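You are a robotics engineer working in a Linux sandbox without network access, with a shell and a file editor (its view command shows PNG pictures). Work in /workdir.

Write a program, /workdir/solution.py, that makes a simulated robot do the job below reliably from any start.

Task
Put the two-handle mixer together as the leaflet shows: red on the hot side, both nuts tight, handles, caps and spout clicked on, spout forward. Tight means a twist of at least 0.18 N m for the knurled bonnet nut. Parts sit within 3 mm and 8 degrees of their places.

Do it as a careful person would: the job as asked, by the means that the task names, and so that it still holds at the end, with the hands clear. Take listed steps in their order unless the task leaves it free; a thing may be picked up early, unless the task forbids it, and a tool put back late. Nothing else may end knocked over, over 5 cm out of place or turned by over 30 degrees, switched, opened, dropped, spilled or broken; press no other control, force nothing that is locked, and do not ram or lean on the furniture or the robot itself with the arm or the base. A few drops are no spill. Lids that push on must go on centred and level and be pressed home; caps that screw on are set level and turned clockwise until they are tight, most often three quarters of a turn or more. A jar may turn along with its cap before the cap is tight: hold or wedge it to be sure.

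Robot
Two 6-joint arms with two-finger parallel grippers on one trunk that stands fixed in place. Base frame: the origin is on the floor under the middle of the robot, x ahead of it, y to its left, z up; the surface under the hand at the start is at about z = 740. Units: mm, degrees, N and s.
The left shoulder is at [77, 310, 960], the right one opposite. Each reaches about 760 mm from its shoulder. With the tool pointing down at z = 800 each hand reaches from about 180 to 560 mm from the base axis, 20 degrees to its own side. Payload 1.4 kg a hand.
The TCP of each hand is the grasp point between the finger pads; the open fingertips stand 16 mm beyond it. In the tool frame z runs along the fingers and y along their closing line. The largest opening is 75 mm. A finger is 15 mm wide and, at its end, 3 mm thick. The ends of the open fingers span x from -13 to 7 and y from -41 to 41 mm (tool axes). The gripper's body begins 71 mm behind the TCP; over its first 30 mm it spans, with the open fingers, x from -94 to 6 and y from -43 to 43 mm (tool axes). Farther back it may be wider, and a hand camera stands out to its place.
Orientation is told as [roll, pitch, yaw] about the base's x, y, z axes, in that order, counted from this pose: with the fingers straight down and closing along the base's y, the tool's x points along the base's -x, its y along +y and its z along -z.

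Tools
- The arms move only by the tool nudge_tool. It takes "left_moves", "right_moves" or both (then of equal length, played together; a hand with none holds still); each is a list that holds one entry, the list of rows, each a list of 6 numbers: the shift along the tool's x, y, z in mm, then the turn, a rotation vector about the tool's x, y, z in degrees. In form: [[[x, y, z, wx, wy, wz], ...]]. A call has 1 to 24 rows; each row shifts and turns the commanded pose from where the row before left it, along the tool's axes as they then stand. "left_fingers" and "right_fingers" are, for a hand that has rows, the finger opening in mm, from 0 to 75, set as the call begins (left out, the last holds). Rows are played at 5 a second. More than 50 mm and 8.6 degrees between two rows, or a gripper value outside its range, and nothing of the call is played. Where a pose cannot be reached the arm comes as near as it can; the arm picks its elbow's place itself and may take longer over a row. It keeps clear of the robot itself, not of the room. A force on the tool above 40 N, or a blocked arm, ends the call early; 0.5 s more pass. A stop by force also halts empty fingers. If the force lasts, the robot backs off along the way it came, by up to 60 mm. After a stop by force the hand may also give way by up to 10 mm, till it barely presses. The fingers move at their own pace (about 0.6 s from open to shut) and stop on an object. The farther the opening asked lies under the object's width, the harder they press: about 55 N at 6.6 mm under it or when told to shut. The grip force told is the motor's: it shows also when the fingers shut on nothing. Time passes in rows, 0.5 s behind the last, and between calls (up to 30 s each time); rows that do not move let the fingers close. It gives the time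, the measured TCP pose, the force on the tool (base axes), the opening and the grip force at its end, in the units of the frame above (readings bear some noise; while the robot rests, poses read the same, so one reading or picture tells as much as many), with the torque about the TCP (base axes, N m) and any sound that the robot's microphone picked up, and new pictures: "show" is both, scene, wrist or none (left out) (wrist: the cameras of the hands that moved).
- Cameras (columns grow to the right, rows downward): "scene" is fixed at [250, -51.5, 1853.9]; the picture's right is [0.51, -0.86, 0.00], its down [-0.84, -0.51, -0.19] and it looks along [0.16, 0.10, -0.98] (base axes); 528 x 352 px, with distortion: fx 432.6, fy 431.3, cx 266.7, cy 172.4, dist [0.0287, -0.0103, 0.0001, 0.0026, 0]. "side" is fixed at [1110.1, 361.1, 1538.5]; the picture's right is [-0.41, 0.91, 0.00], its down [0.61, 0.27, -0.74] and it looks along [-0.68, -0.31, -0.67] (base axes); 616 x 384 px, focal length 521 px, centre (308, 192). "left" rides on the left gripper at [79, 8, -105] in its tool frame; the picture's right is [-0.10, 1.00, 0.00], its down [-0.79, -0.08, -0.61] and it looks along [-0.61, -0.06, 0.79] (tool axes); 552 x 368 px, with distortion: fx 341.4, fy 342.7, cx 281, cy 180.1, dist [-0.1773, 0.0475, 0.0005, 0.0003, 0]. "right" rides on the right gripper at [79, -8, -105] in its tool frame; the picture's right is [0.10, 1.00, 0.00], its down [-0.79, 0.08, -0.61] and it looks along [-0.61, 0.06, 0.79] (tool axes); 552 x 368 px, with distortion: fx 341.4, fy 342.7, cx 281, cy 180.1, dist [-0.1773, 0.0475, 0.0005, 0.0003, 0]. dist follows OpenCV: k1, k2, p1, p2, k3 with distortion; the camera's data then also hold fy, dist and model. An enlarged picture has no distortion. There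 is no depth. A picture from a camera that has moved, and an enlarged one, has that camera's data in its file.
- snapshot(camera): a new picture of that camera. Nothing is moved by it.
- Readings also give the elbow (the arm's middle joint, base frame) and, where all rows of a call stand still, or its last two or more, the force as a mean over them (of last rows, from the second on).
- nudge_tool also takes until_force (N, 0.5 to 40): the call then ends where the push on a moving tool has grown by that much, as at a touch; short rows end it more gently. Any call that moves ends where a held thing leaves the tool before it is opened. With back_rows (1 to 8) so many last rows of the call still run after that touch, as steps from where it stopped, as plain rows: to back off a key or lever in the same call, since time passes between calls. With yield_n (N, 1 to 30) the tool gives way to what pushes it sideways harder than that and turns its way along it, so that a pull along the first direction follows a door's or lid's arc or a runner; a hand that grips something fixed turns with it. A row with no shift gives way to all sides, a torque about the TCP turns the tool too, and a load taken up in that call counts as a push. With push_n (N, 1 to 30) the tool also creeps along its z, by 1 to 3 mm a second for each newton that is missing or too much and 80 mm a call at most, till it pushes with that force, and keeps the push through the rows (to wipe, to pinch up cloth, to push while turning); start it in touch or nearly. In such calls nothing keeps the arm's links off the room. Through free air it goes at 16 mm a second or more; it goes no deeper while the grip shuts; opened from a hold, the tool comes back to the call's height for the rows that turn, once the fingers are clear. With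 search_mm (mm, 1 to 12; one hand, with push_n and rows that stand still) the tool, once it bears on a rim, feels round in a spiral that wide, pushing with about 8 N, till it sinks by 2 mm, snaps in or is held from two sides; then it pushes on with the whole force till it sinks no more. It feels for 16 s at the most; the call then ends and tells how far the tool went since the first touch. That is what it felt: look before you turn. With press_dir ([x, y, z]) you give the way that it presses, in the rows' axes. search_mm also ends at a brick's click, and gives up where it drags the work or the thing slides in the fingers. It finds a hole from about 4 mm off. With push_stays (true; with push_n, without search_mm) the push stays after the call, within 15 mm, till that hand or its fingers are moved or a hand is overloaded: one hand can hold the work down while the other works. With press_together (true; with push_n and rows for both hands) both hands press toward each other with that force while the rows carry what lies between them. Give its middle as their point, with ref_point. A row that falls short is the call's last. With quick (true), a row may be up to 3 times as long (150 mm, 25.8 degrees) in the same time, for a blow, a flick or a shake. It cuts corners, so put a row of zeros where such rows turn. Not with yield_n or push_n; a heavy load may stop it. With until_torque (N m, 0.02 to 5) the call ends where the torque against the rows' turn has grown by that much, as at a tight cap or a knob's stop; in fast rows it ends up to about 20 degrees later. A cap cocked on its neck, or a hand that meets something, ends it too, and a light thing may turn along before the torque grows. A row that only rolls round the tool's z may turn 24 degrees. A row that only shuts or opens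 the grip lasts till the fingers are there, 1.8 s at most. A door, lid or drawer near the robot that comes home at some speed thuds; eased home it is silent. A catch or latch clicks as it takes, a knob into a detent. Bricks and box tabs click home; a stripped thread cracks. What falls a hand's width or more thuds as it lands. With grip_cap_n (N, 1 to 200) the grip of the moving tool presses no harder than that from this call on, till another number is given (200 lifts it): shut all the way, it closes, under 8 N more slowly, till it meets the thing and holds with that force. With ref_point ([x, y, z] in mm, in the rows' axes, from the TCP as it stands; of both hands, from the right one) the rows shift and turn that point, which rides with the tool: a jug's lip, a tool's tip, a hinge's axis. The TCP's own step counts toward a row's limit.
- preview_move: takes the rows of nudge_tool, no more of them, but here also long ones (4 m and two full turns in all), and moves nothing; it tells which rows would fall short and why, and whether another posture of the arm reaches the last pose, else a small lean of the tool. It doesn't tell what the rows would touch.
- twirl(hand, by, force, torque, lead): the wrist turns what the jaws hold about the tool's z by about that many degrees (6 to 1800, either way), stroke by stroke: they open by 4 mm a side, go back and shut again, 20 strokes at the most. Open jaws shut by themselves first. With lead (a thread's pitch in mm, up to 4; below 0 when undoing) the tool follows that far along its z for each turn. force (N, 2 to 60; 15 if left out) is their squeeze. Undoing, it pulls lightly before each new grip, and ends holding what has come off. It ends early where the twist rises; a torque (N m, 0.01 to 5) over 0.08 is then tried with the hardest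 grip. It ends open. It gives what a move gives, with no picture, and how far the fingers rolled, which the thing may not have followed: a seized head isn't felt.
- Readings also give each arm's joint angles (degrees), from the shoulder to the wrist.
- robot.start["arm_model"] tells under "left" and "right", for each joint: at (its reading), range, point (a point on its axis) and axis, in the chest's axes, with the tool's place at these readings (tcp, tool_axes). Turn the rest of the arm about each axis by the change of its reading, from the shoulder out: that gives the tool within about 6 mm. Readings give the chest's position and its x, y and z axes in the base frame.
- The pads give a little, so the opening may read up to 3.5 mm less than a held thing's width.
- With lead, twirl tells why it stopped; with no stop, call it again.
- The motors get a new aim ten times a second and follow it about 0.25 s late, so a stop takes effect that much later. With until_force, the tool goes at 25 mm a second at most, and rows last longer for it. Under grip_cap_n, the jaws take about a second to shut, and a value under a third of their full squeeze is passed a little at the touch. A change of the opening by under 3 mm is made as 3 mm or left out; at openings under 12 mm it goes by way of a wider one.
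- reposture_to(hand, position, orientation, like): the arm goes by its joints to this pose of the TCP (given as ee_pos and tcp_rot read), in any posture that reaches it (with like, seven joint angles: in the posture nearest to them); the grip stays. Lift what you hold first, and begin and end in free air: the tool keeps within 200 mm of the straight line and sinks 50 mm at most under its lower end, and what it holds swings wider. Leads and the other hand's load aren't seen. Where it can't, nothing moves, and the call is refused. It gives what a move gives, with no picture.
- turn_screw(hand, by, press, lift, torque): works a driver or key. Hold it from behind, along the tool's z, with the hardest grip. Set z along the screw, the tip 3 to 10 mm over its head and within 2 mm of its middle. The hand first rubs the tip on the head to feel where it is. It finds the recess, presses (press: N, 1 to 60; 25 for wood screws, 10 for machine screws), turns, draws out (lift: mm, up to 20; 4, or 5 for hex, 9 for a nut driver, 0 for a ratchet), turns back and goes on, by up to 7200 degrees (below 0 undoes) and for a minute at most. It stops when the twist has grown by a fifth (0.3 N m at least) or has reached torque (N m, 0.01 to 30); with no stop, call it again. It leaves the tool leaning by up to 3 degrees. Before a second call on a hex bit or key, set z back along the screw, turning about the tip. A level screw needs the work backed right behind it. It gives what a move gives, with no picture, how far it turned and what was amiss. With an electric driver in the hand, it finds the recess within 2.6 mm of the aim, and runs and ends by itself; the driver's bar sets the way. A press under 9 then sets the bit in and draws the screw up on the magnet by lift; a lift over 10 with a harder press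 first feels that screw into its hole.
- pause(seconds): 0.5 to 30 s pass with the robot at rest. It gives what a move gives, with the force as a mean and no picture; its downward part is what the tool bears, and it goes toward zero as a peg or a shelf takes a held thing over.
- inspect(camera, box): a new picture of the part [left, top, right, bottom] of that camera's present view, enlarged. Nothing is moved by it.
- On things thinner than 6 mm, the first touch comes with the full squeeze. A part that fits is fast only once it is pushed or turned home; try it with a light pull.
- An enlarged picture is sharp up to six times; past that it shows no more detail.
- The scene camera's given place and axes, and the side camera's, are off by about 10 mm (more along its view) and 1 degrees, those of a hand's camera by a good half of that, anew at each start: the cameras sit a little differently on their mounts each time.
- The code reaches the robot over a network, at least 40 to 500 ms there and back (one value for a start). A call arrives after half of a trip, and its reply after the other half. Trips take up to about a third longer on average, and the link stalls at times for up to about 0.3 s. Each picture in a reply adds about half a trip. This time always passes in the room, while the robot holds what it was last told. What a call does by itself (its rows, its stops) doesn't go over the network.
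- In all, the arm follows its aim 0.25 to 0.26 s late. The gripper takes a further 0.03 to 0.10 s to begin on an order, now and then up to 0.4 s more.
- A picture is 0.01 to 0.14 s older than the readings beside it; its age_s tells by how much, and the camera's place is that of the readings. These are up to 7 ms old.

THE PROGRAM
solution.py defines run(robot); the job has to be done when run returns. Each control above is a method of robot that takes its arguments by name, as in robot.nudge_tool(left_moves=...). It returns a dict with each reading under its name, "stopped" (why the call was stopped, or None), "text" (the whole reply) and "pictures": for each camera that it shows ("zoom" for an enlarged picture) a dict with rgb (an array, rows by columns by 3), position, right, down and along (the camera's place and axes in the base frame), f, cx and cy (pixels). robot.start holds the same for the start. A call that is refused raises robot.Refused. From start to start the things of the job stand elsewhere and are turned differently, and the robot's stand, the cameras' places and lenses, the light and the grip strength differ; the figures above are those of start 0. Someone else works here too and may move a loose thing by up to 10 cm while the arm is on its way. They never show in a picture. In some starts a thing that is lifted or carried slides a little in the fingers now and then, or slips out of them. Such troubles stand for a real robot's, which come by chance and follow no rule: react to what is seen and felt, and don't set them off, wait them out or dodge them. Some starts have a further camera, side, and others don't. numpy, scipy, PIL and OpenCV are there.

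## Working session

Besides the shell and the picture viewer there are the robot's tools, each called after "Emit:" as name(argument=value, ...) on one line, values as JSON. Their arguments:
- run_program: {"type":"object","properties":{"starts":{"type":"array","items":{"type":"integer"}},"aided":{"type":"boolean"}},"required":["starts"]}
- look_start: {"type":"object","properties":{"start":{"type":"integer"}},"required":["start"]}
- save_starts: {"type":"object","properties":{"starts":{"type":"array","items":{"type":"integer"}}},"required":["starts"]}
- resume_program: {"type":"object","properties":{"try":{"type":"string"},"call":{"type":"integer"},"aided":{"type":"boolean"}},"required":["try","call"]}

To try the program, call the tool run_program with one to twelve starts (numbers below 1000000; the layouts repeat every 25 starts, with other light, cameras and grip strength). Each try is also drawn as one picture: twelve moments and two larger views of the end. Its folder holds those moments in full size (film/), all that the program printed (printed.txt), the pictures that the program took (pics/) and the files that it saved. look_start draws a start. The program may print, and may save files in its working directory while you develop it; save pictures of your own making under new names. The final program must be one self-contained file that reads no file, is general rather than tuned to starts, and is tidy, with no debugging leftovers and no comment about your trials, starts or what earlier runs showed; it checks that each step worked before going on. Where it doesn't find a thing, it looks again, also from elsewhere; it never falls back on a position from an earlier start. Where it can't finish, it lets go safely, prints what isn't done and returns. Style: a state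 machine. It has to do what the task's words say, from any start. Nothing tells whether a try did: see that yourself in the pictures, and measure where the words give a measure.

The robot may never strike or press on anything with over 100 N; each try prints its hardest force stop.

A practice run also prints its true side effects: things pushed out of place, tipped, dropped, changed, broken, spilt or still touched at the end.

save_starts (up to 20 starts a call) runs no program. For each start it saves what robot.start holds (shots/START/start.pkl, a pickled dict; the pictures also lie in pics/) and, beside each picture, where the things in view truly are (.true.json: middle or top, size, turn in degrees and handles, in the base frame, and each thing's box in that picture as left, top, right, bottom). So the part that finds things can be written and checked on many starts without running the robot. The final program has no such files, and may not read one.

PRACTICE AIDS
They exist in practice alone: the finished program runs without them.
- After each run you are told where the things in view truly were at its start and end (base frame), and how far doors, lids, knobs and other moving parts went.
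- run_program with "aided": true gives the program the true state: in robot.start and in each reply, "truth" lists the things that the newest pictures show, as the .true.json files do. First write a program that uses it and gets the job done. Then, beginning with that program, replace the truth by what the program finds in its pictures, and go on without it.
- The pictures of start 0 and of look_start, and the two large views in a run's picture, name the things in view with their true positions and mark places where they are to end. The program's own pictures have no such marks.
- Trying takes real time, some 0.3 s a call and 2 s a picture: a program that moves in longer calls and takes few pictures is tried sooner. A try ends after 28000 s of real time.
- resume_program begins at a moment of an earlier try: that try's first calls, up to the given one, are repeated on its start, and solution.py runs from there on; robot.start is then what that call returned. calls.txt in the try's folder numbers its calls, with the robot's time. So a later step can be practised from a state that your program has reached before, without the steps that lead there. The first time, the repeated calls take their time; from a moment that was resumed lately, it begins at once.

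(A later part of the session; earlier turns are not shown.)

View /workdir/tmp/m0.png

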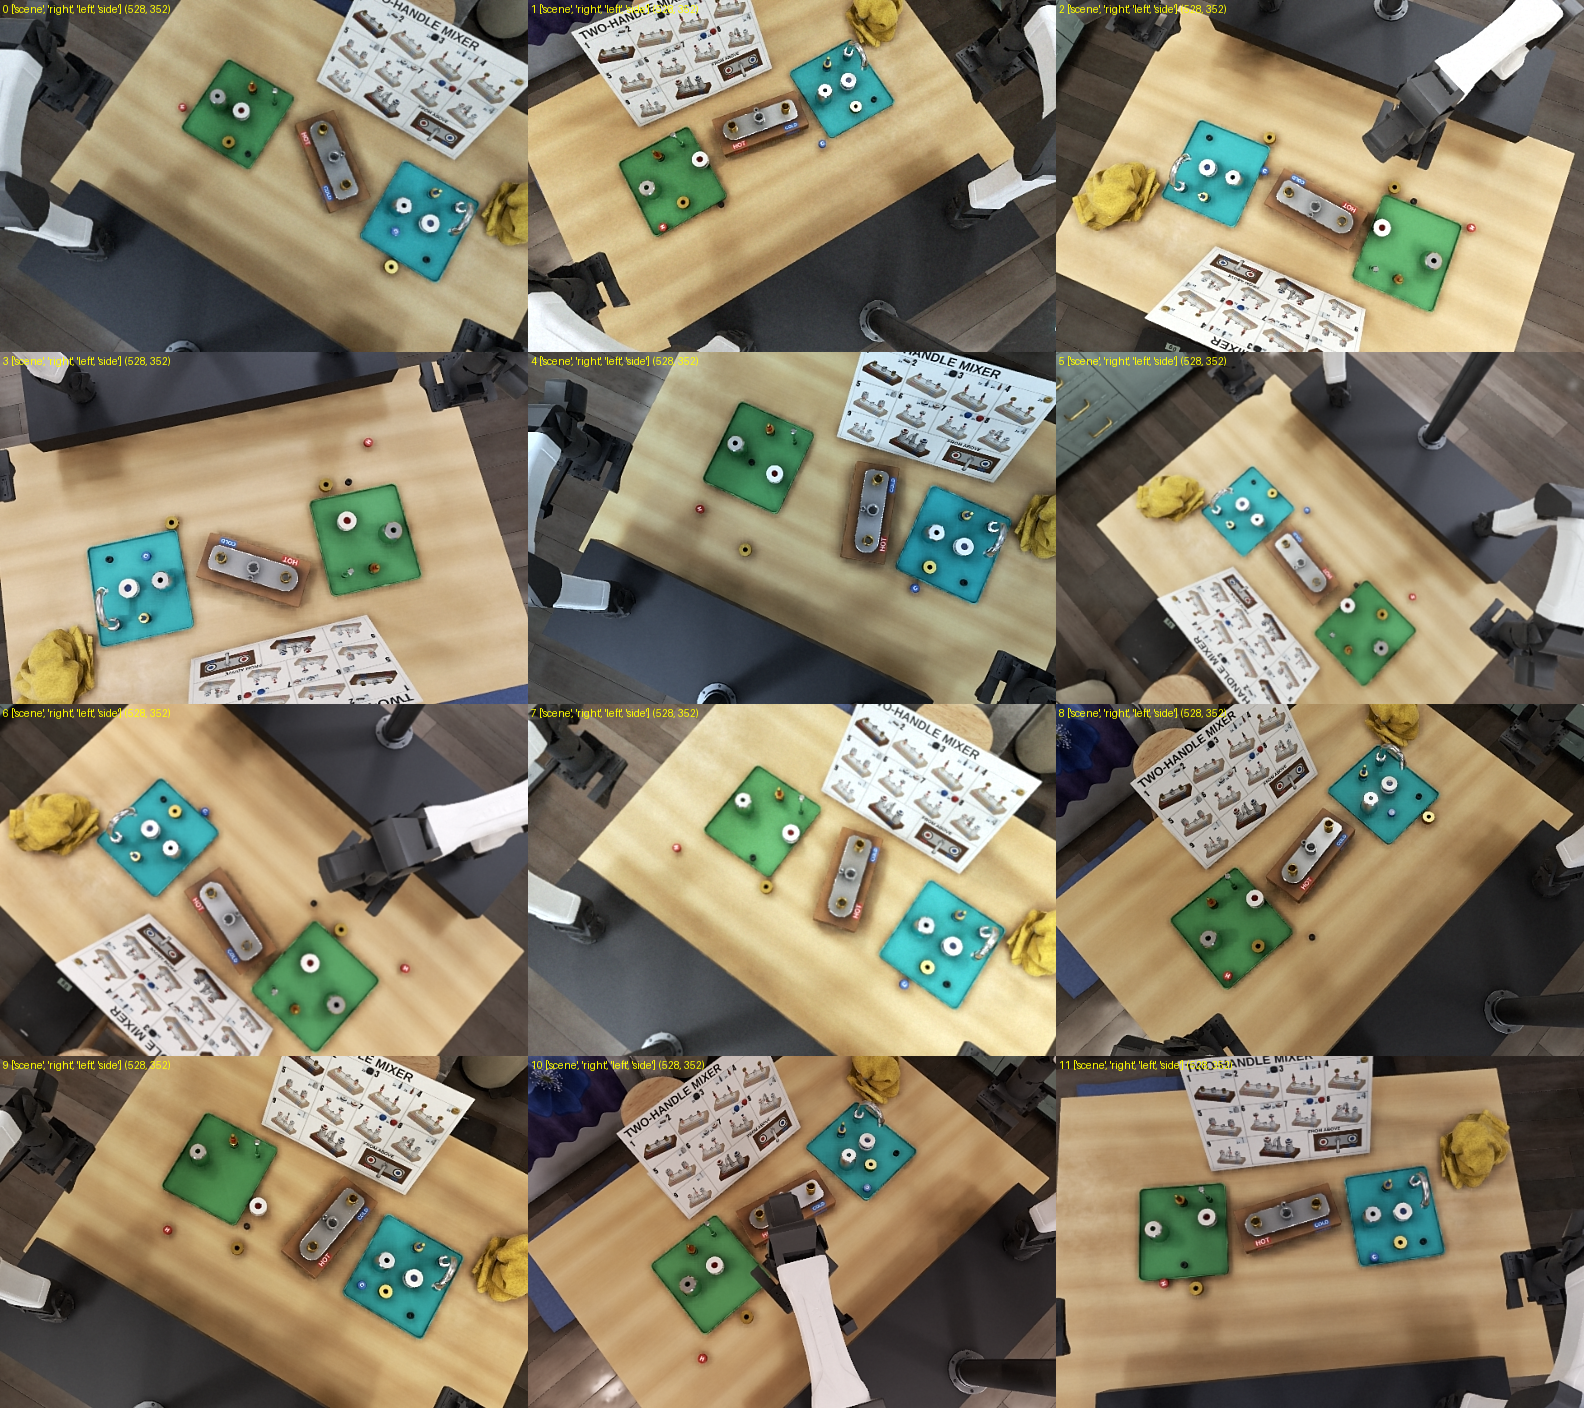

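View /workdir/tmp/m1.png

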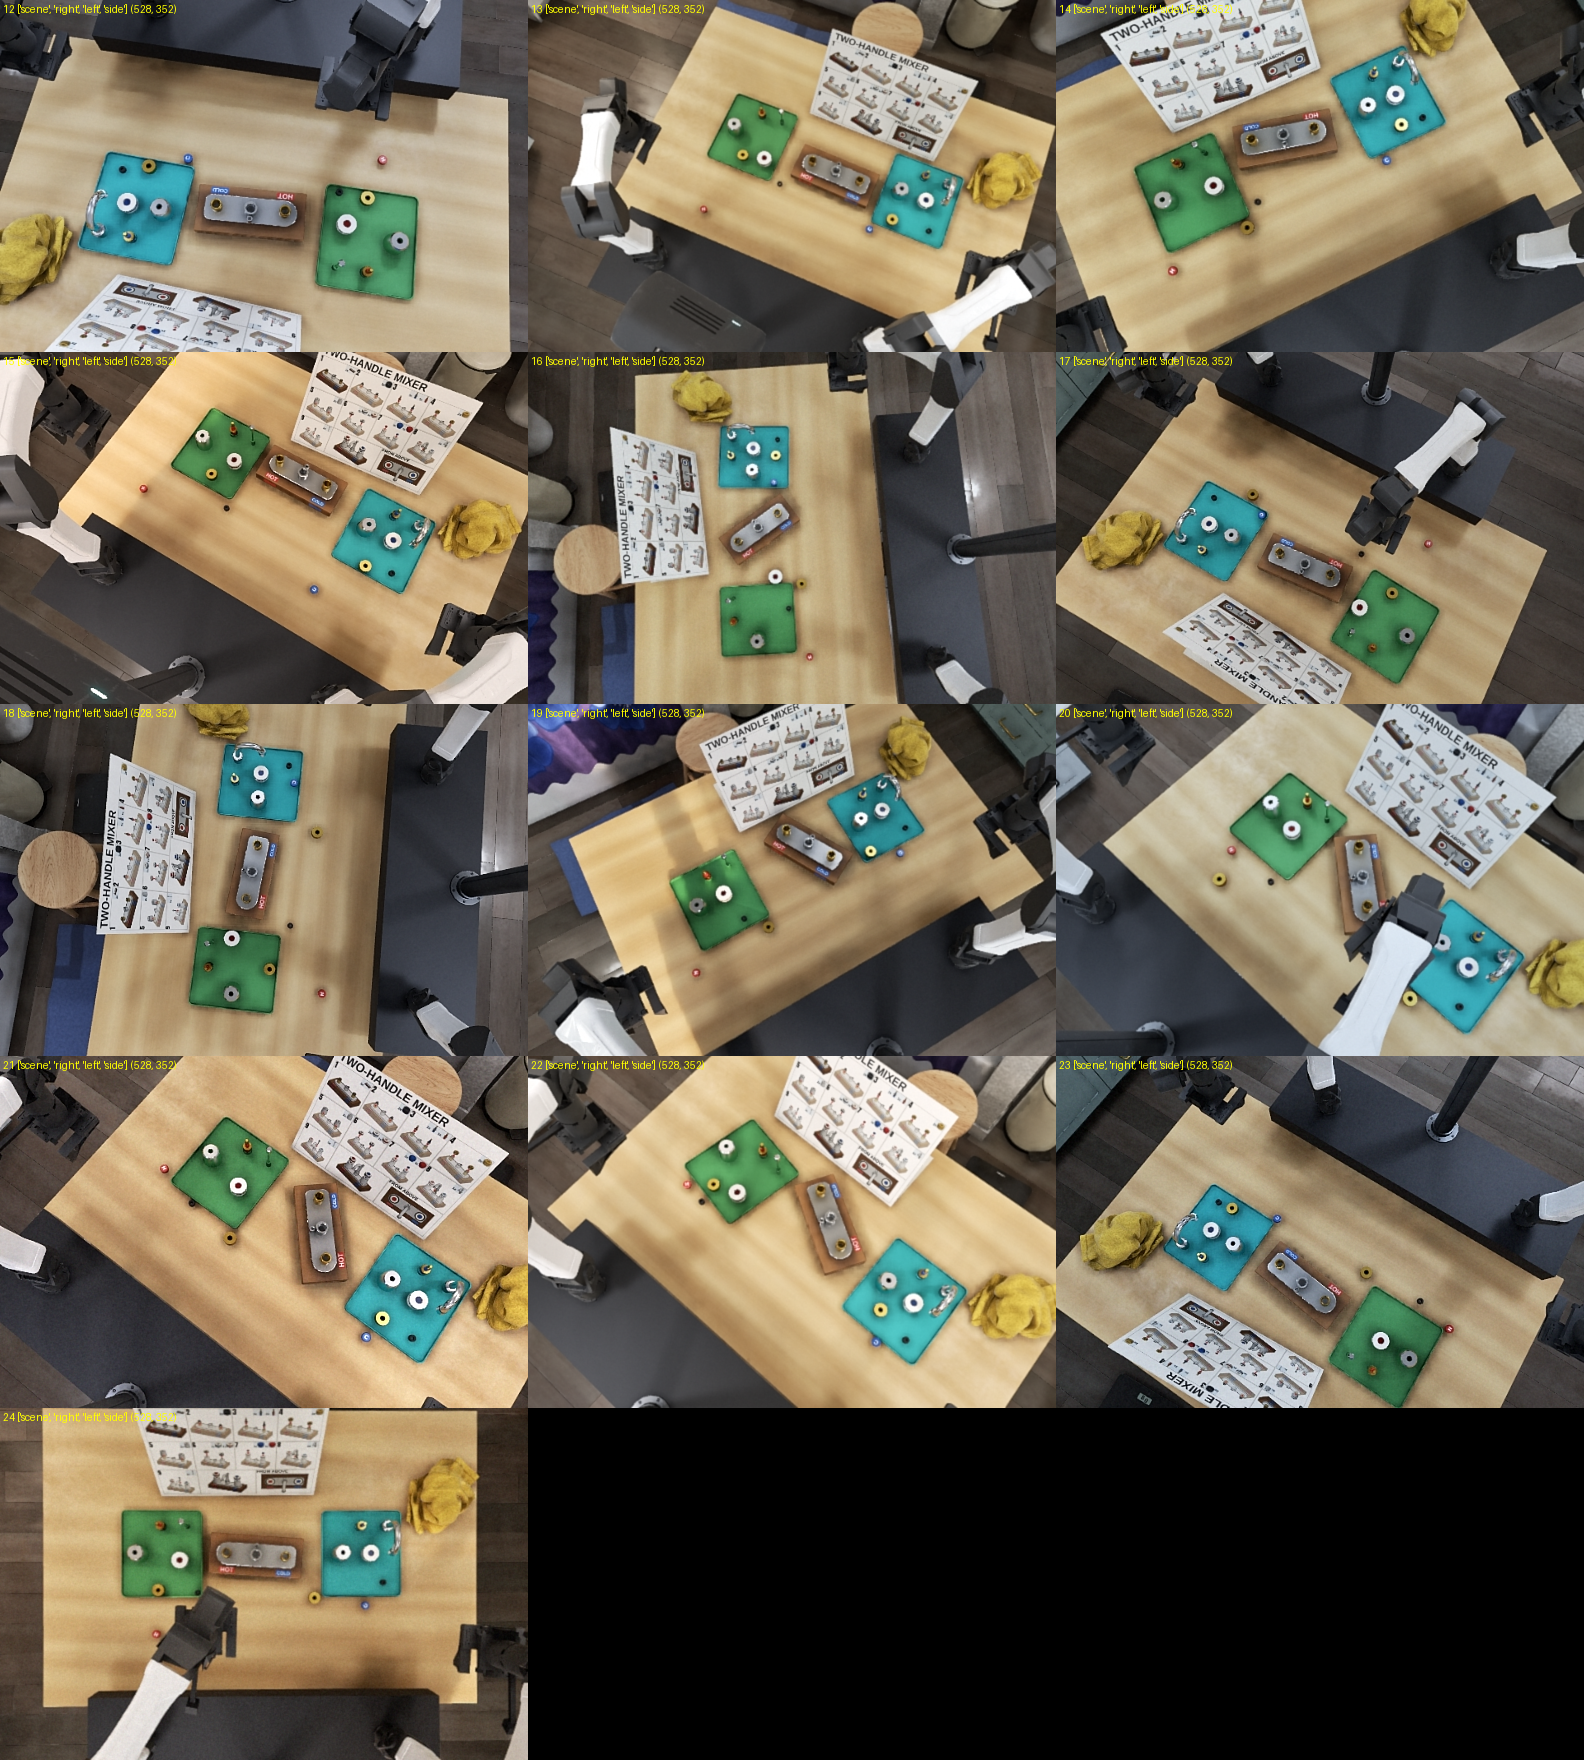

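```bash
cd /workdir; cat > tmp/tab.py <<'E'
import json,glob,collections
D=collections.defaultdict(list)
for i in range(25):
    seen={}
    for f in glob.glob(f'shots/{i}/pics/*.true.json'):
        for t in json.load(open(f))['things']:
            seen[(t['name'],tuple(t['centre']))]=t
    for (n,c),t in sorted(seen.items()):
        side='' if n not in('rubber seat','cover bell','knurled bonnet nut') else ('L' if c[1]>-50 else 'R')
        D[n+side].append((i,c,t['yaw'],t['tilt'],t['size']))
for n,v in D.items():
    print(n,v[0][4],len(v)); print('   ',' '.join(f"{i}:({c[0]:.0f},{c[1]:.0f},{c[2]:.0f};{y:.0f}{'' if not t else ',t%d'%t})" for i,c,y,t,s in v))
E
python3 tmp/tab.py
cat > solution.py <<'E'
import numpy as np
from PIL import Image
def run(robot):
    print([a for a in dir(robot) if not a.startswith('_')])
    boxes=[[300,0,528,165],[310,10,420,100],[380,20,490,110],[420,70,528,165],[280,105,385,220],[360,160,480,283],[175,55,300,175]]
    for i,b in enumerate(boxes):
        r=robot.inspect(camera='scene',box=b)
        p=r['pictures']['zoom']
        print(r['text'],{k:v for k,v in p.items() if k!='rgb'},p['rgb'].shape)
    for b in [[190,190,300,320],[55,160,200,275],[300,230,470,380]]:
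        r=robot.inspect(camera='side',box=b)
    print(robot.start.get('truth'))
E
```

```text
blue banded handle [44.0, 44.0, 31.0] 25
    0:(525,-340,759;-90) 1:(525,-290,759;-90) 2:(525,-290,759;-90) 3:(525,-290,759;-90) 4:(525,-390,759;-90) 5:(525,-290,759;-90) 6:(525,-290,759;-90) 7:(525,-390,759;-90) 8:(525,-290,759;-90) 9:(525,-373,759;-91) 10:(523,-288,759;-87) 11:(525,-277,759;-86) 12:(529,-282,759;-92) 13:(525,-340,759;-90) 14:(525,-290,759;-90) 15:(525,-290,759;-90) 16:(561,-384,759;-94) 17:(525,-240,759;-90) 18:(525,-290,759;-90) 19:(526,-388,759;-91) 20:(525,-390,759;-90) 21:(525,-390,759;-90) 22:(525,-290,759;-90) 23:(525,-390,759;-90) 24:(525,-290,759;-90)
cold cartridge [23.0, 23.0, 62.0] 25
    0:(600,-315,775;-90) 1:(600,-265,775;-90) 2:(600,-265,775;-90) 3:(600,-265,775;-90) 4:(600,-365,775;-90) 5:(600,-265,775;-90) 6:(600,-265,775;-90) 7:(600,-365,775;-90) 8:(600,-265,775;-90) 9:(600,-349,775;-91) 10:(597,-260,775;-87) 11:(598,-247,775;-86) 12:(605,-260,775;-92) 13:(600,-315,775;-90) 14:(600,-265,775;-90) 15:(600,-265,775;-90) 16:(637,-365,775;-94) 17:(600,-215,775;-90) 18:(600,-265,775;-90) 19:(602,-363,775;-91) 20:(600,-365,775;-90) 21:(600,-365,775;-90) 22:(600,-265,775;-90) 23:(600,-365,775;-90) 24:(600,-265,775;-90)
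cold index cap [22.0, 22.0, 16.0] 25
    0:(465,-280,752;140) 1:(404,-132,748;-98) 2:(473,-150,749;100,t14) 3:(457,-241,752;37) 4:(380,-325,748;-26) 5:(384,-129,748;22) 6:(395,-226,750;98,t15) 7:(385,-348,748;-13) 8:(464,-235,752;40) 9:(450,-273,752;-117) 10:(423,-191,752;7) 11:(417,-194,752;-87) 12:(396,-170,748;-179) 13:(382,-216,748;-17) 14:(384,-196,748;-84) 15:(296,-166,748;82) 16:(499,-267,752;49) 17:(424,-125,752;-31) 18:(425,-276,752;86) 19:(383,-366,748;106) 20:(466,-240,748;147) 21:(381,-341,748;-92) 22:(395,-278,750;101,t15) 23:(395,-259,750;-112,t15) 24:(381,-280,748;41)
cover bellR [50.0, 50.0, 49.0] 25
    0:(525,-260,768;-90) 1:(525,-210,768;-90) 2:(525,-210,768;-90) 3:(525,-210,768;-90) 4:(525,-310,768;-90) 5:(525,-210,768;-90) 6:(525,-210,768;-90) 7:(525,-310,768;-90) 8:(525,-210,768;-90) 9:(526,-293,768;-91) 10:(519,-208,768;-87) 11:(519,-198,768;-86) 12:(532,-202,768;-92) 13:(525,-260,768;-90) 14:(525,-210,768;-90) 15:(525,-210,768;-90) 16:(566,-305,768;-94) 17:(525,-160,768;-90) 18:(525,-210,768;-90) 19:(527,-308,768;-91) 20:(525,-310,768;-90) 21:(525,-310,768;-90) 22:(525,-210,768;-90) 23:(525,-310,768;-90) 24:(525,-210,768;-90)
cover bellL [50.0, 50.0, 49.0] 25
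    0:(525,290,768;-90) 1:(525,340,768;-90) 2:(525,340,768;-90) 3:(525,340,768;-90) 4:(525,240,768;-90) 5:(525,340,768;-90) 6:(525,340,768;-90) 7:(525,240,768;-90) 8:(546,349,768;-93) 9:(538,247,768;-88) 10:(532,339,768;-91) 11:(525,340,768;-90) 12:(525,340,768;-90) 13:(525,290,768;-90) 14:(525,340,768;-90) 15:(525,340,768;-90) 16:(575,240,768;-90) 17:(533,399,768;-93) 18:(539,346,768;-90) 19:(525,240,768;-90) 20:(525,240,768;-90) 21:(525,240,768;-90) 22:(538,339,768;-102) 23:(525,240,768;-90) 24:(525,340,768;-90)
drain lift rod [14.0, 14.0, 100.0] 25
    0:(600,160,794;-90) 1:(600,210,794;-90) 2:(600,210,794;-90) 3:(600,210,794;-90) 4:(600,110,794;-90) 5:(600,210,794;-90) 6:(600,210,794;-90) 7:(600,110,794;-90) 8:(613,215,794;-93) 9:(616,119,794;-88) 10:(605,208,794;-91) 11:(600,210,794;-90) 12:(600,210,794;-90) 13:(600,160,794;-90) 14:(600,210,794;-90) 15:(600,210,794;-90) 16:(650,110,794;-90) 17:(600,265,794;-93) 18:(613,216,794;-90) 19:(600,110,794;-90) 20:(600,110,794;-90) 21:(600,110,794;-90) 22:(584,196,794;-102) 23:(600,110,794;-90) 24:(600,210,794;-90)
faucet body [250.0, 110.0, 86.0] 25
    0:(537,-52,783;-128) 1:(540,-10,783;-99) 2:(515,19,783;-96) 3:(544,4,783;-119) 4:(508,-144,783;15) 5:(521,-7,783;-95) 6:(553,19,783;78) 7:(519,-95,783;18) 8:(532,11,783;-82) 9:(538,-135,783;-10) 10:(527,17,783;-102) 11:(533,14,783;-77) 12:(508,3,783;-87) 13:(495,-61,783;-92) 14:(541,12,783;75) 15:(561,20,783;-90) 16:(553,-110,783;-147) 17:(500,67,783;-85) 18:(517,10,783;-95) 19:(529,-125,783;-151) 20:(521,-73,783;47) 21:(523,-106,783;41) 22:(554,-4,783;58) 23:(513,-91,783;-96) 24:(518,21,783;-94)
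faucet fittings tray [220.0, 240.0, 28.0] 16
    0:(525,-320,754;-90) 1:(525,-270,754;-90) 3:(525,-270,754;-90) 4:(525,-370,754;-90) 7:(525,-370,754;-90) 8:(525,-270,754;-90) 9:(525,-353,754;-91) 11:(523,-258,754;-86) 14:(525,-270,754;-90) 15:(525,-270,754;-90) 16:(562,-365,754;-94) 18:(525,-270,754;-90) 19:(527,-368,754;-91) 20:(525,-370,754;-90) 21:(525,-370,754;-90) 23:(525,-370,754;-90)
faucet spout [30.0, 99.0, 116.0] 25
    0:(564,-385,801;-90,t2) 1:(564,-335,801;-90,t2) 2:(564,-335,801;-90,t2) 3:(564,-335,801;-90,t2) 4:(564,-435,801;-90,t2) 5:(564,-335,801;-90,t2) 6:(564,-335,801;-90,t2) 7:(564,-435,801;-90,t2) 8:(564,-335,801;-90,t2) 9:(563,-418,801;-91,t2) 10:(564,-331,801;-87,t2) 11:(566,-320,801;-86,t2) 12:(566,-329,801;-92,t2) 13:(564,-385,801;-90,t2) 14:(564,-335,801;-90,t2) 15:(564,-335,801;-90,t2) 16:(596,-432,801;-94,t2) 17:(564,-285,801;-90,t2) 18:(564,-335,801;-90,t2) 19:(565,-433,801;-91,t2) 20:(564,-435,801;-90,t2) 21:(564,-435,801;-90,t2) 22:(564,-335,801;-90,t2) 23:(564,-435,801;-90,t2) 24:(564,-335,801;-90,t2)
hot cartridge [23.0, 23.0, 62.0] 25
    0:(600,230,775;-90) 1:(600,280,775;-90) 2:(600,280,775;-90) 3:(600,280,775;-90) 4:(600,180,775;-90) 5:(600,280,775;-90) 6:(600,280,775;-90) 7:(600,180,775;-90) 8:(618,285,775;-93) 9:(614,189,775;-88) 10:(606,278,775;-91) 11:(600,280,775;-90) 12:(600,280,775;-90) 13:(600,230,775;-90) 14:(600,280,775;-90) 15:(600,280,775;-90) 16:(650,180,775;-90) 17:(604,335,775;-93) 18:(613,286,775;-90) 19:(600,180,775;-90) 20:(600,180,775;-90) 21:(600,180,775;-90) 22:(599,265,775;-102) 23:(600,180,775;-90) 24:(600,280,775;-90)
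hot index cap [22.0, 22.0, 16.0] 25
    0:(459,366,748;37) 1:(418,357,752;-177) 2:(405,411,748;-12) 3:(290,350,748;129) 4:(336,259,748;42) 5:(343,310,748;-31) 6:(344,414,748;106) 7:(330,312,748;46) 8:(453,378,752;22) 9:(330,215,748;-95) 10:(374,426,748;28) 11:(395,327,750;-162,t14) 12:(326,297,748;36) 13:(247,269,748;120) 14:(364,393,748;122) 15:(304,412,748;-157) 16:(417,304,748;18) 17:(261,343,748;106) 18:(288,326,748;-94) 19:(362,327,748;-22) 20:(370,236,748;-109) 21:(425,321,748;-113) 22:(396,361,748;141) 23:(398,300,748;-3) 24:(304,295,748;63)
knurled bonnet nutR [33.0, 33.0, 17.0] 25
    0:(383,-313,748;151) 1:(450,-270,752;-90) 2:(382,-175,748;-101) 3:(389,-168,748;163) 4:(444,-336,752;-78) 5:(427,-252,752;-9) 6:(448,-281,752;8) 7:(450,-370,752;-90) 8:(383,-297,748;-100) 9:(465,-330,752;-1) 10:(466,-248,752;4) 11:(448,-263,752;-86) 12:(432,-257,752;108) 13:(434,-268,752;83) 14:(450,-270,752;-90) 15:(424,-257,752;-13) 16:(487,-359,752;-94) 17:(380,-183,748;176) 18:(342,-133,748;101) 19:(430,-288,752;164) 20:(383,-335,748;7) 21:(440,-347,752;157) 22:(462,-240,752;31) 23:(440,-383,752;46) 24:(403,-139,748;28)
knurled bonnet nutL [33.0, 33.0, 17.0] 25
    0:(441,205,752;18) 1:(450,280,752;-90) 2:(381,190,748;0) 3:(375,220,748;0) 4:(289,105,748;-28) 5:(450,280,752;-90) 6:(381,236,748;20) 7:(382,61,748;120) 8:(453,277,752;80) 9:(377,40,748;4) 10:(378,283,748;-65) 11:(376,249,748;3) 12:(429,268,752;-148) 13:(450,230,752;-90) 14:(381,188,748;-176) 15:(444,261,752;-10) 16:(427,76,748;133) 17:(444,315,752;3) 18:(441,274,752;127) 19:(377,92,748;-147) 20:(293,200,748;154) 21:(379,67,748;-113) 22:(441,303,752;-135) 23:(389,36,748;36) 24:(425,288,752;-30)
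red banded handle [44.0, 44.0, 31.0] 25
    0:(529,220,759;28) 1:(530,185,759;-111) 2:(496,196,759;-94) 3:(477,245,759;153) 4:(498,118,759;121) 5:(508,186,759;44) 6:(495,233,759;-60) 7:(531,92,759;-70) 8:(546,200,759;-170) 9:(495,46,755;178) 10:(530,259,759;-91) 11:(549,214,759;101) 12:(501,224,759;103) 13:(462,161,759;-120) 14:(508,219,759;-136) 15:(512,222,759;114) 16:(510,48,755;-7) 17:(526,254,759;-77) 18:(556,199,759;116) 19:(525,160,759;-90) 20:(512,154,759;81) 21:(498,131,759;38) 22:(462,234,759;163) 23:(525,160,759;-90) 24:(506,227,759;172)
rubber seatL [16.0, 16.0, 10.0] 25
    0:(442,146,749;-10) 1:(396,196,745;156) 2:(395,251,745;8) 3:(378,278,745;-34) 4:(505,190,749;108) 5:(442,161,745;7) 6:(377,142,745;-177) 7:(425,136,749;63) 8:(375,165,745;30) 9:(439,48,745;68) 10:(385,189,745;-92) 11:(437,278,749;72) 12:(423,202,749;59) 13:(411,88,745;178) 14:(429,140,745;68) 15:(378,168,745;-157) 16:(474,152,749;-43) 17:(382,187,745;121) 18:(394,147,745;-125) 19:(434,142,749;104) 20:(376,102,745;-23) 21:(395,205,745;-110) 22:(387,299,745;-69) 23:(375,200,745;-147) 24:(416,182,749;2)
rubber seatR [16.0, 16.0, 10.0] 25
    0:(445,-380,749;-90) 1:(445,-330,749;-90) 2:(445,-330,749;-90) 3:(445,-330,749;-90) 4:(445,-430,749;-90) 5:(445,-330,749;-90) 6:(445,-330,749;-90) 7:(445,-430,749;-90) 8:(445,-330,749;-90) 9:(444,-411,749;-91) 10:(445,-332,749;-87) 11:(448,-323,749;-86) 12:(448,-320,749;-92) 13:(445,-380,749;-90) 14:(445,-330,749;-90) 15:(445,-330,749;-90) 16:(478,-419,749;-94) 17:(445,-280,749;-90) 18:(445,-330,749;-90) 19:(446,-427,749;-91) 20:(445,-430,749;-90) 21:(445,-430,749;-90) 22:(445,-330,749;-90) 23:(445,-430,749;-90) 24:(445,-330,749;-90)
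faucet tray [220.0, 240.0, 29.0] 9
    2:(525,280,754;-90) 5:(525,280,754;-90) 6:(525,280,754;-90) 10:(531,279,754;-91) 12:(525,280,754;-90) 13:(525,230,754;-90) 17:(529,339,754;-93) 22:(525,280,754;-102) 24:(525,280,754;-90)
```

Emit:
run_program(starts=[0], aided=true)

```text
start 0: the program ran to its end; ended at 3 s after 10 calls; force stops 0; side effects: none; picture: runs/003_start0/film.png
truly, at the start (base frame, mm): faucet body middle [537.0, -52.0, 783.0], turned -128.0 degrees; rubber seat middle [442.0, 146.0, 749.0], turned -10.0 degrees; hot cartridge middle [600.0, 230.0, 775.0], turned -90.0 degrees; cover bell middle [525.0, 290.0, 768.0], turned -90.0 degrees; rubber seat middle [445.0, -380.0, 749.0], turned -90.0 degrees; cold cartridge middle [600.0, -315.0, 775.0], turned -90.0 degrees; cover bell middle [525.0, -260.0, 768.0], turned -90.0 degrees; drain lift rod middle [600.0, 160.0, 794.0], turned -90.0 degrees; knurled bonnet nut middle [441.0, 205.0, 752.0], turned 18.0 degrees; red banded handle middle [529.0, 220.0, 759.0], turned 28.0 degrees; hot index cap middle [459.0, 366.0, 748.0], turned 37.0 degrees; knurled bonnet nut middle [383.0, -313.0, 748.0], turned 151.0 degrees; blue banded handle middle [525.0, -340.0, 759.0], turned -90.0 degrees; cold index cap middle [465.0, -280.0, 752.0], turned 140.0 degrees; faucet spout middle [564.0, -385.0, 801.0], turned -90.0 degrees; faucet fittings tray middle [525.0, -320.0, 754.0], turned -90.0 degrees
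truly, at the end (base frame, mm): faucet body middle [537.0, -52.0, 783.0], turned -128.0 degrees; rubber seat middle [442.0, 146.0, 749.0], turned -10.0 degrees; hot cartridge middle [600.0, 230.0, 775.0], turned -90.0 degrees; cover bell middle [525.0, 290.0, 768.0], turned -90.0 degrees; rubber seat middle [445.0, -380.0, 749.0], turned -90.0 degrees; cold cartridge middle [600.0, -315.0, 775.0], turned -90.0 degrees; cover bell middle [525.0, -260.0, 768.0], turned -90.0 degrees; drain lift rod middle [600.0, 160.0, 794.0], turned -90.0 degrees; knurled bonnet nut middle [441.0, 205.0, 752.0], turned 18.0 degrees; red banded handle middle [529.0, 220.0, 759.0], turned 28.0 degrees; hot index cap middle [459.0, 366.0, 748.0], turned 37.0 degrees; knurled bonnet nut middle [383.0, -313.0, 748.0], turned 151.0 degrees; blue banded handle middle [525.0, -340.0, 759.0], turned -90.0 degrees; cold index cap middle [465.0, -280.0, 752.0], turned 140.0 degrees; faucet spout middle [564.0, -385.0, 801.0], turned -90.0 degrees; faucet fittings tray middle [525.0, -320.0, 754.0], turned -90.0 degrees
144, -0.8575,  0.    ]), 'down': array([-0.842 , -0.5051, -0.1894]), 'along': array([ 0.1624,  0.0974, -0.9819]), 'f': 1274.4, 'cx': 350.0, 'cy': 346.3, 'age_s': 0.034} (354, 528, 3)
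[{'name': 'faucet body', 'centre': [537.0, -52.0, 783.0], 'size': [250.0, 110.0, 86.0], 'yaw': -128.0, 'tilt': 0, 'foot_top_z': [740.0, 826.0]}, {'name': 'rubber seat', 'centre': [442.0, 146.0, 749.0], 'size': [16.0, 16.0, 10.0], 'yaw': -10.0, 'tilt': 0, 'foot_top_z': [744.0, 754.0]}, {'name': 'hot cartridge', 'centre': [600.0, 230.0, 775.0], 'size': [23.0, 23.0, 62.0], 'yaw': -90.0, 'tilt': 0, 'foot_top_z': [744.0, 806.0]}, {'name': 'cover bell', 'centre': [525.0, 290.0, 768.0], 'size': [50.0, 50.0, 49.0], 'yaw': -90.0, 'tilt': 0, 'foot_top_z': [744.0, 793.0]}, {'name': 'rubber seat', 'centre': [445.0, -380.0, 749.0], 'size': [16.0, 16.0, 10.0], 'yaw': -90.0, 'tilt': 0, 'foot_top_z': [744.0, 754.0]}, {'name': 'cold cartridge', 'centre': [600.0, -315.0, 775.0], 'size': [23.0, 23.0, 62.0], 'yaw': -90.0, 'tilt': 0, 'foot_top_z': [744.0, 806.0]}, {'name': 'cover bell', 'centre': [525.0, -260.0, 768.0], 'size': [50.0, 50.0, 49.0], 'yaw': -90.0, 'tilt': 0, 'foot_top_z': [744.0, 793.0]}, {'name': 'drain lift rod', 'centre': [600.0, 160.0, 794.0], 'size': [14.0, 14.0, 100.0], 'yaw': -90.0, 'tilt': 0, 'foot_top_z': [744.0, 844.0]}, {'name': 'knurled bonnet nut', 'centre': [441.0, 205.0, 752.0], 'size': [33.0, 33.0, 17.0], 'yaw': 18.0, 'tilt': 0, 'foot_top_z': [744.0, 761.0]}, {'name': 'red banded handle', 'centre': [529.0, 220.0, 759.0], 'size': [44.0, 44.0, 31.0], 'yaw': 28.0, 'tilt': 0, 'foot_top_z': [744.0, 775.0]}, {'name': 'hot index cap', 'centre': [459.0, 366.0, 748.0], 'size': [22.0, 22.0, 16.0], 'yaw': 37.0, 'tilt': 0, 'foot_top_z': [740.0, 756.0]}, {'name': 'knurled bonnet nut', 'centre': [383.0, -313.0, 748.0], 'size': [33.0, 33.0, 17.0], 'yaw': 151.0, 'tilt': 0, 'foot_top_z': [740.0, 757.0]}, {'name': 'blue banded handle', 'centre': [525.0, -340.0, 759.0], 'size': [44.0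, 44.0, 31.0], 'yaw': -90.0, 'tilt': 0, 'foot_top_z': [744.0, 775.0]}, {'name': 'cold index cap', 'centre': [465.0, -280.0, 752.0], 'size': [22.0, 22.0, 16.0], 'yaw': 140.0, 'tilt': 0, 'foot_top_z': [744.0, 760.0]}, {'name': 'faucet spout', 'centre': [564.0, -385.0, 801.0], 'size': [30.0, 99.0, 116.0], 'yaw': -90.0, 'tilt': 2, 'foot_top_z': [741.0, 861.0]}, {'name': 'faucet fittings tray', 'centre': [525.0, -320.0, 754.0], 'size': [220.0, 240.0, 28.0], 'yaw': -90.0, 'tilt': 0, 'foot_top_z': [740.0, 768.0]}]
```

```bash
cd /workdir; ls -R runs/003_start0 | head -60; head -c 1500 runs/003_start0/printed.txt; cat runs/003_start0/calls.txt
```

```text
runs/003_start0:
calls.txt
film
film.png
pics
printed.txt
solution.py

runs/003_start0/film:
00_0s.png
01_0s.png
02_0s.png
03_0s.png
04_0s.png
05_0s.png
06_3s.png
07_3s.png
08_3s.png
09_3s.png
10_3s.png
11_3s.png

runs/003_start0/pics:
000_left.json
000_left.png
000_right.json
000_right.png
000_scene.json
000_scene.png
000_side.json
000_side.png
001_zoom.json
001_zoom.png
002_zoom.json
002_zoom.png
003_zoom.json
003_zoom.png
004_zoom.json
004_zoom.png
005_zoom.json
005_zoom.png
006_zoom.json
006_zoom.png
007_zoom.json
007_zoom.png
008_zoom.json
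008_zoom.png
009_zoom.json
009_zoom.png
010_zoom.json
010_zoom.png
['Refused', 'start']
2.15 times; it has an f, cx and cy of its own {'position': array([ 250. ,  -51.5, 1853.9]), 'right': array([ 0.5144, -0.8575,  0.    ]), 'down': array([-0.842 , -0.5051, -0.1894]), 'along': array([ 0.1624,  0.0974, -0.9819]), 'f': 929.8, 'cx': -48.6, 'cy': 369.7, 'age_s': 0.04} (354, 528, 3)
3.94 times; it has an f, cx and cy of its own {'position': array([ 250. ,  -51.5, 1853.9]), 'right': array([ 0.5144, -0.8575,  0.    ]), 'down': array([-0.842 , -0.5051, -0.1894]), 'along': array([ 0.1624,  0.0974, -0.9819]), 'f': 1703.1, 'cx': -120.2, 'cy': 638.3, 'age_s': 0.033} (354, 528, 3)
3.94 times; it has an f, cx and cy of its own {'position': array([ 250. ,  -51.5, 1853.9]), 'right': array([ 0.5144, -0.8575,  0.    ]), 'down': array([-0.842 , -0.5051, -0.1894]), 'along': array([ 0.1624,  0.0974, -0.9819]), 'f': 1704.7, 'cx': -392.6, 'cy': 598.3, 'age_s': 0.042} (354, 528, 3)
3.74 times; it has an f, cx and cy of its own {'position': array([ 250. ,  -51.5, 1853.9]), 'right': array([ 0.5144, -0.8575,  0.    ]), 'down': array([-0.842 , -0.5051, -0.1894]), 'along': array([ 0.1624,  0.0974, -0.9819]), 'f': 1617.4, 'cx': -480.4, 'cy': 381.4, 'age_s': 0.035} (354, 528, 3)
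3.07 times; it has an f, cx and cy of its own {'position': array([ 250. ,  -51.5, 1853.9]), 'right': array([ 0.5144, -0.8575,  0.    ]), 'down': array([-0.842 , -0.5051, -0.1894]), 'along': array([ 0.1624,  0.0974, -0.9819]), 'f': 1330.0, 'cx': 62.4, 'cy': 207.4, 'age_s': 0.051} (354, 528, 3)
2.881 0.1 s inspect
2 0.4 s inspect
3 0.6 s inspect
4 0.8 s inspect
5 1.2 s inspect
6 1.4 s inspect
7 1.6 s inspect
8 1.9 s inspect
9 2.1 s inspect
10 2.4 s inspect
```

```bash
cd /workdir; cat > tmp/mm.py <<'E'
import sys
from PIL import Image, ImageDraw
out=sys.argv[1]; cols=int(sys.argv[2]); sc=float(sys.argv[3]); fs=sys.argv[4:]
ims=[]
for f in fs:
    im=Image.open(f).convert('RGB')
    if sc!=1: im=im.resize((int(im.size[0]*sc),int(im.size[1]*sc)),Image.LANCZOS)
    ImageDraw.Draw(im).text((3,3),'/'.join(f.split('/')[-3::2]),fill=(255,0,255)); ims.append(im)
W=max(i.size[0] for i in ims);H=max(i.size[1] for i in ims)
M=Image.new('RGB',(W*cols,H*((len(ims)+cols-1)//cols)))
for j,im in enumerate(ims): M.paste(im,((j%cols)*W,(j//cols)*H))
M.save(out)
E
python3 tmp/mm.py tmp/a.png 2 1.5 runs/003_start0/pics/00[1-4]_zoom.png; python3 tmp/mm.py tmp/b.png 2 1.3 runs/003_start0/pics/00[5-9]_zoom.png runs/003_start0/pics/010_zoom.png
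```

```text
(no output)
```

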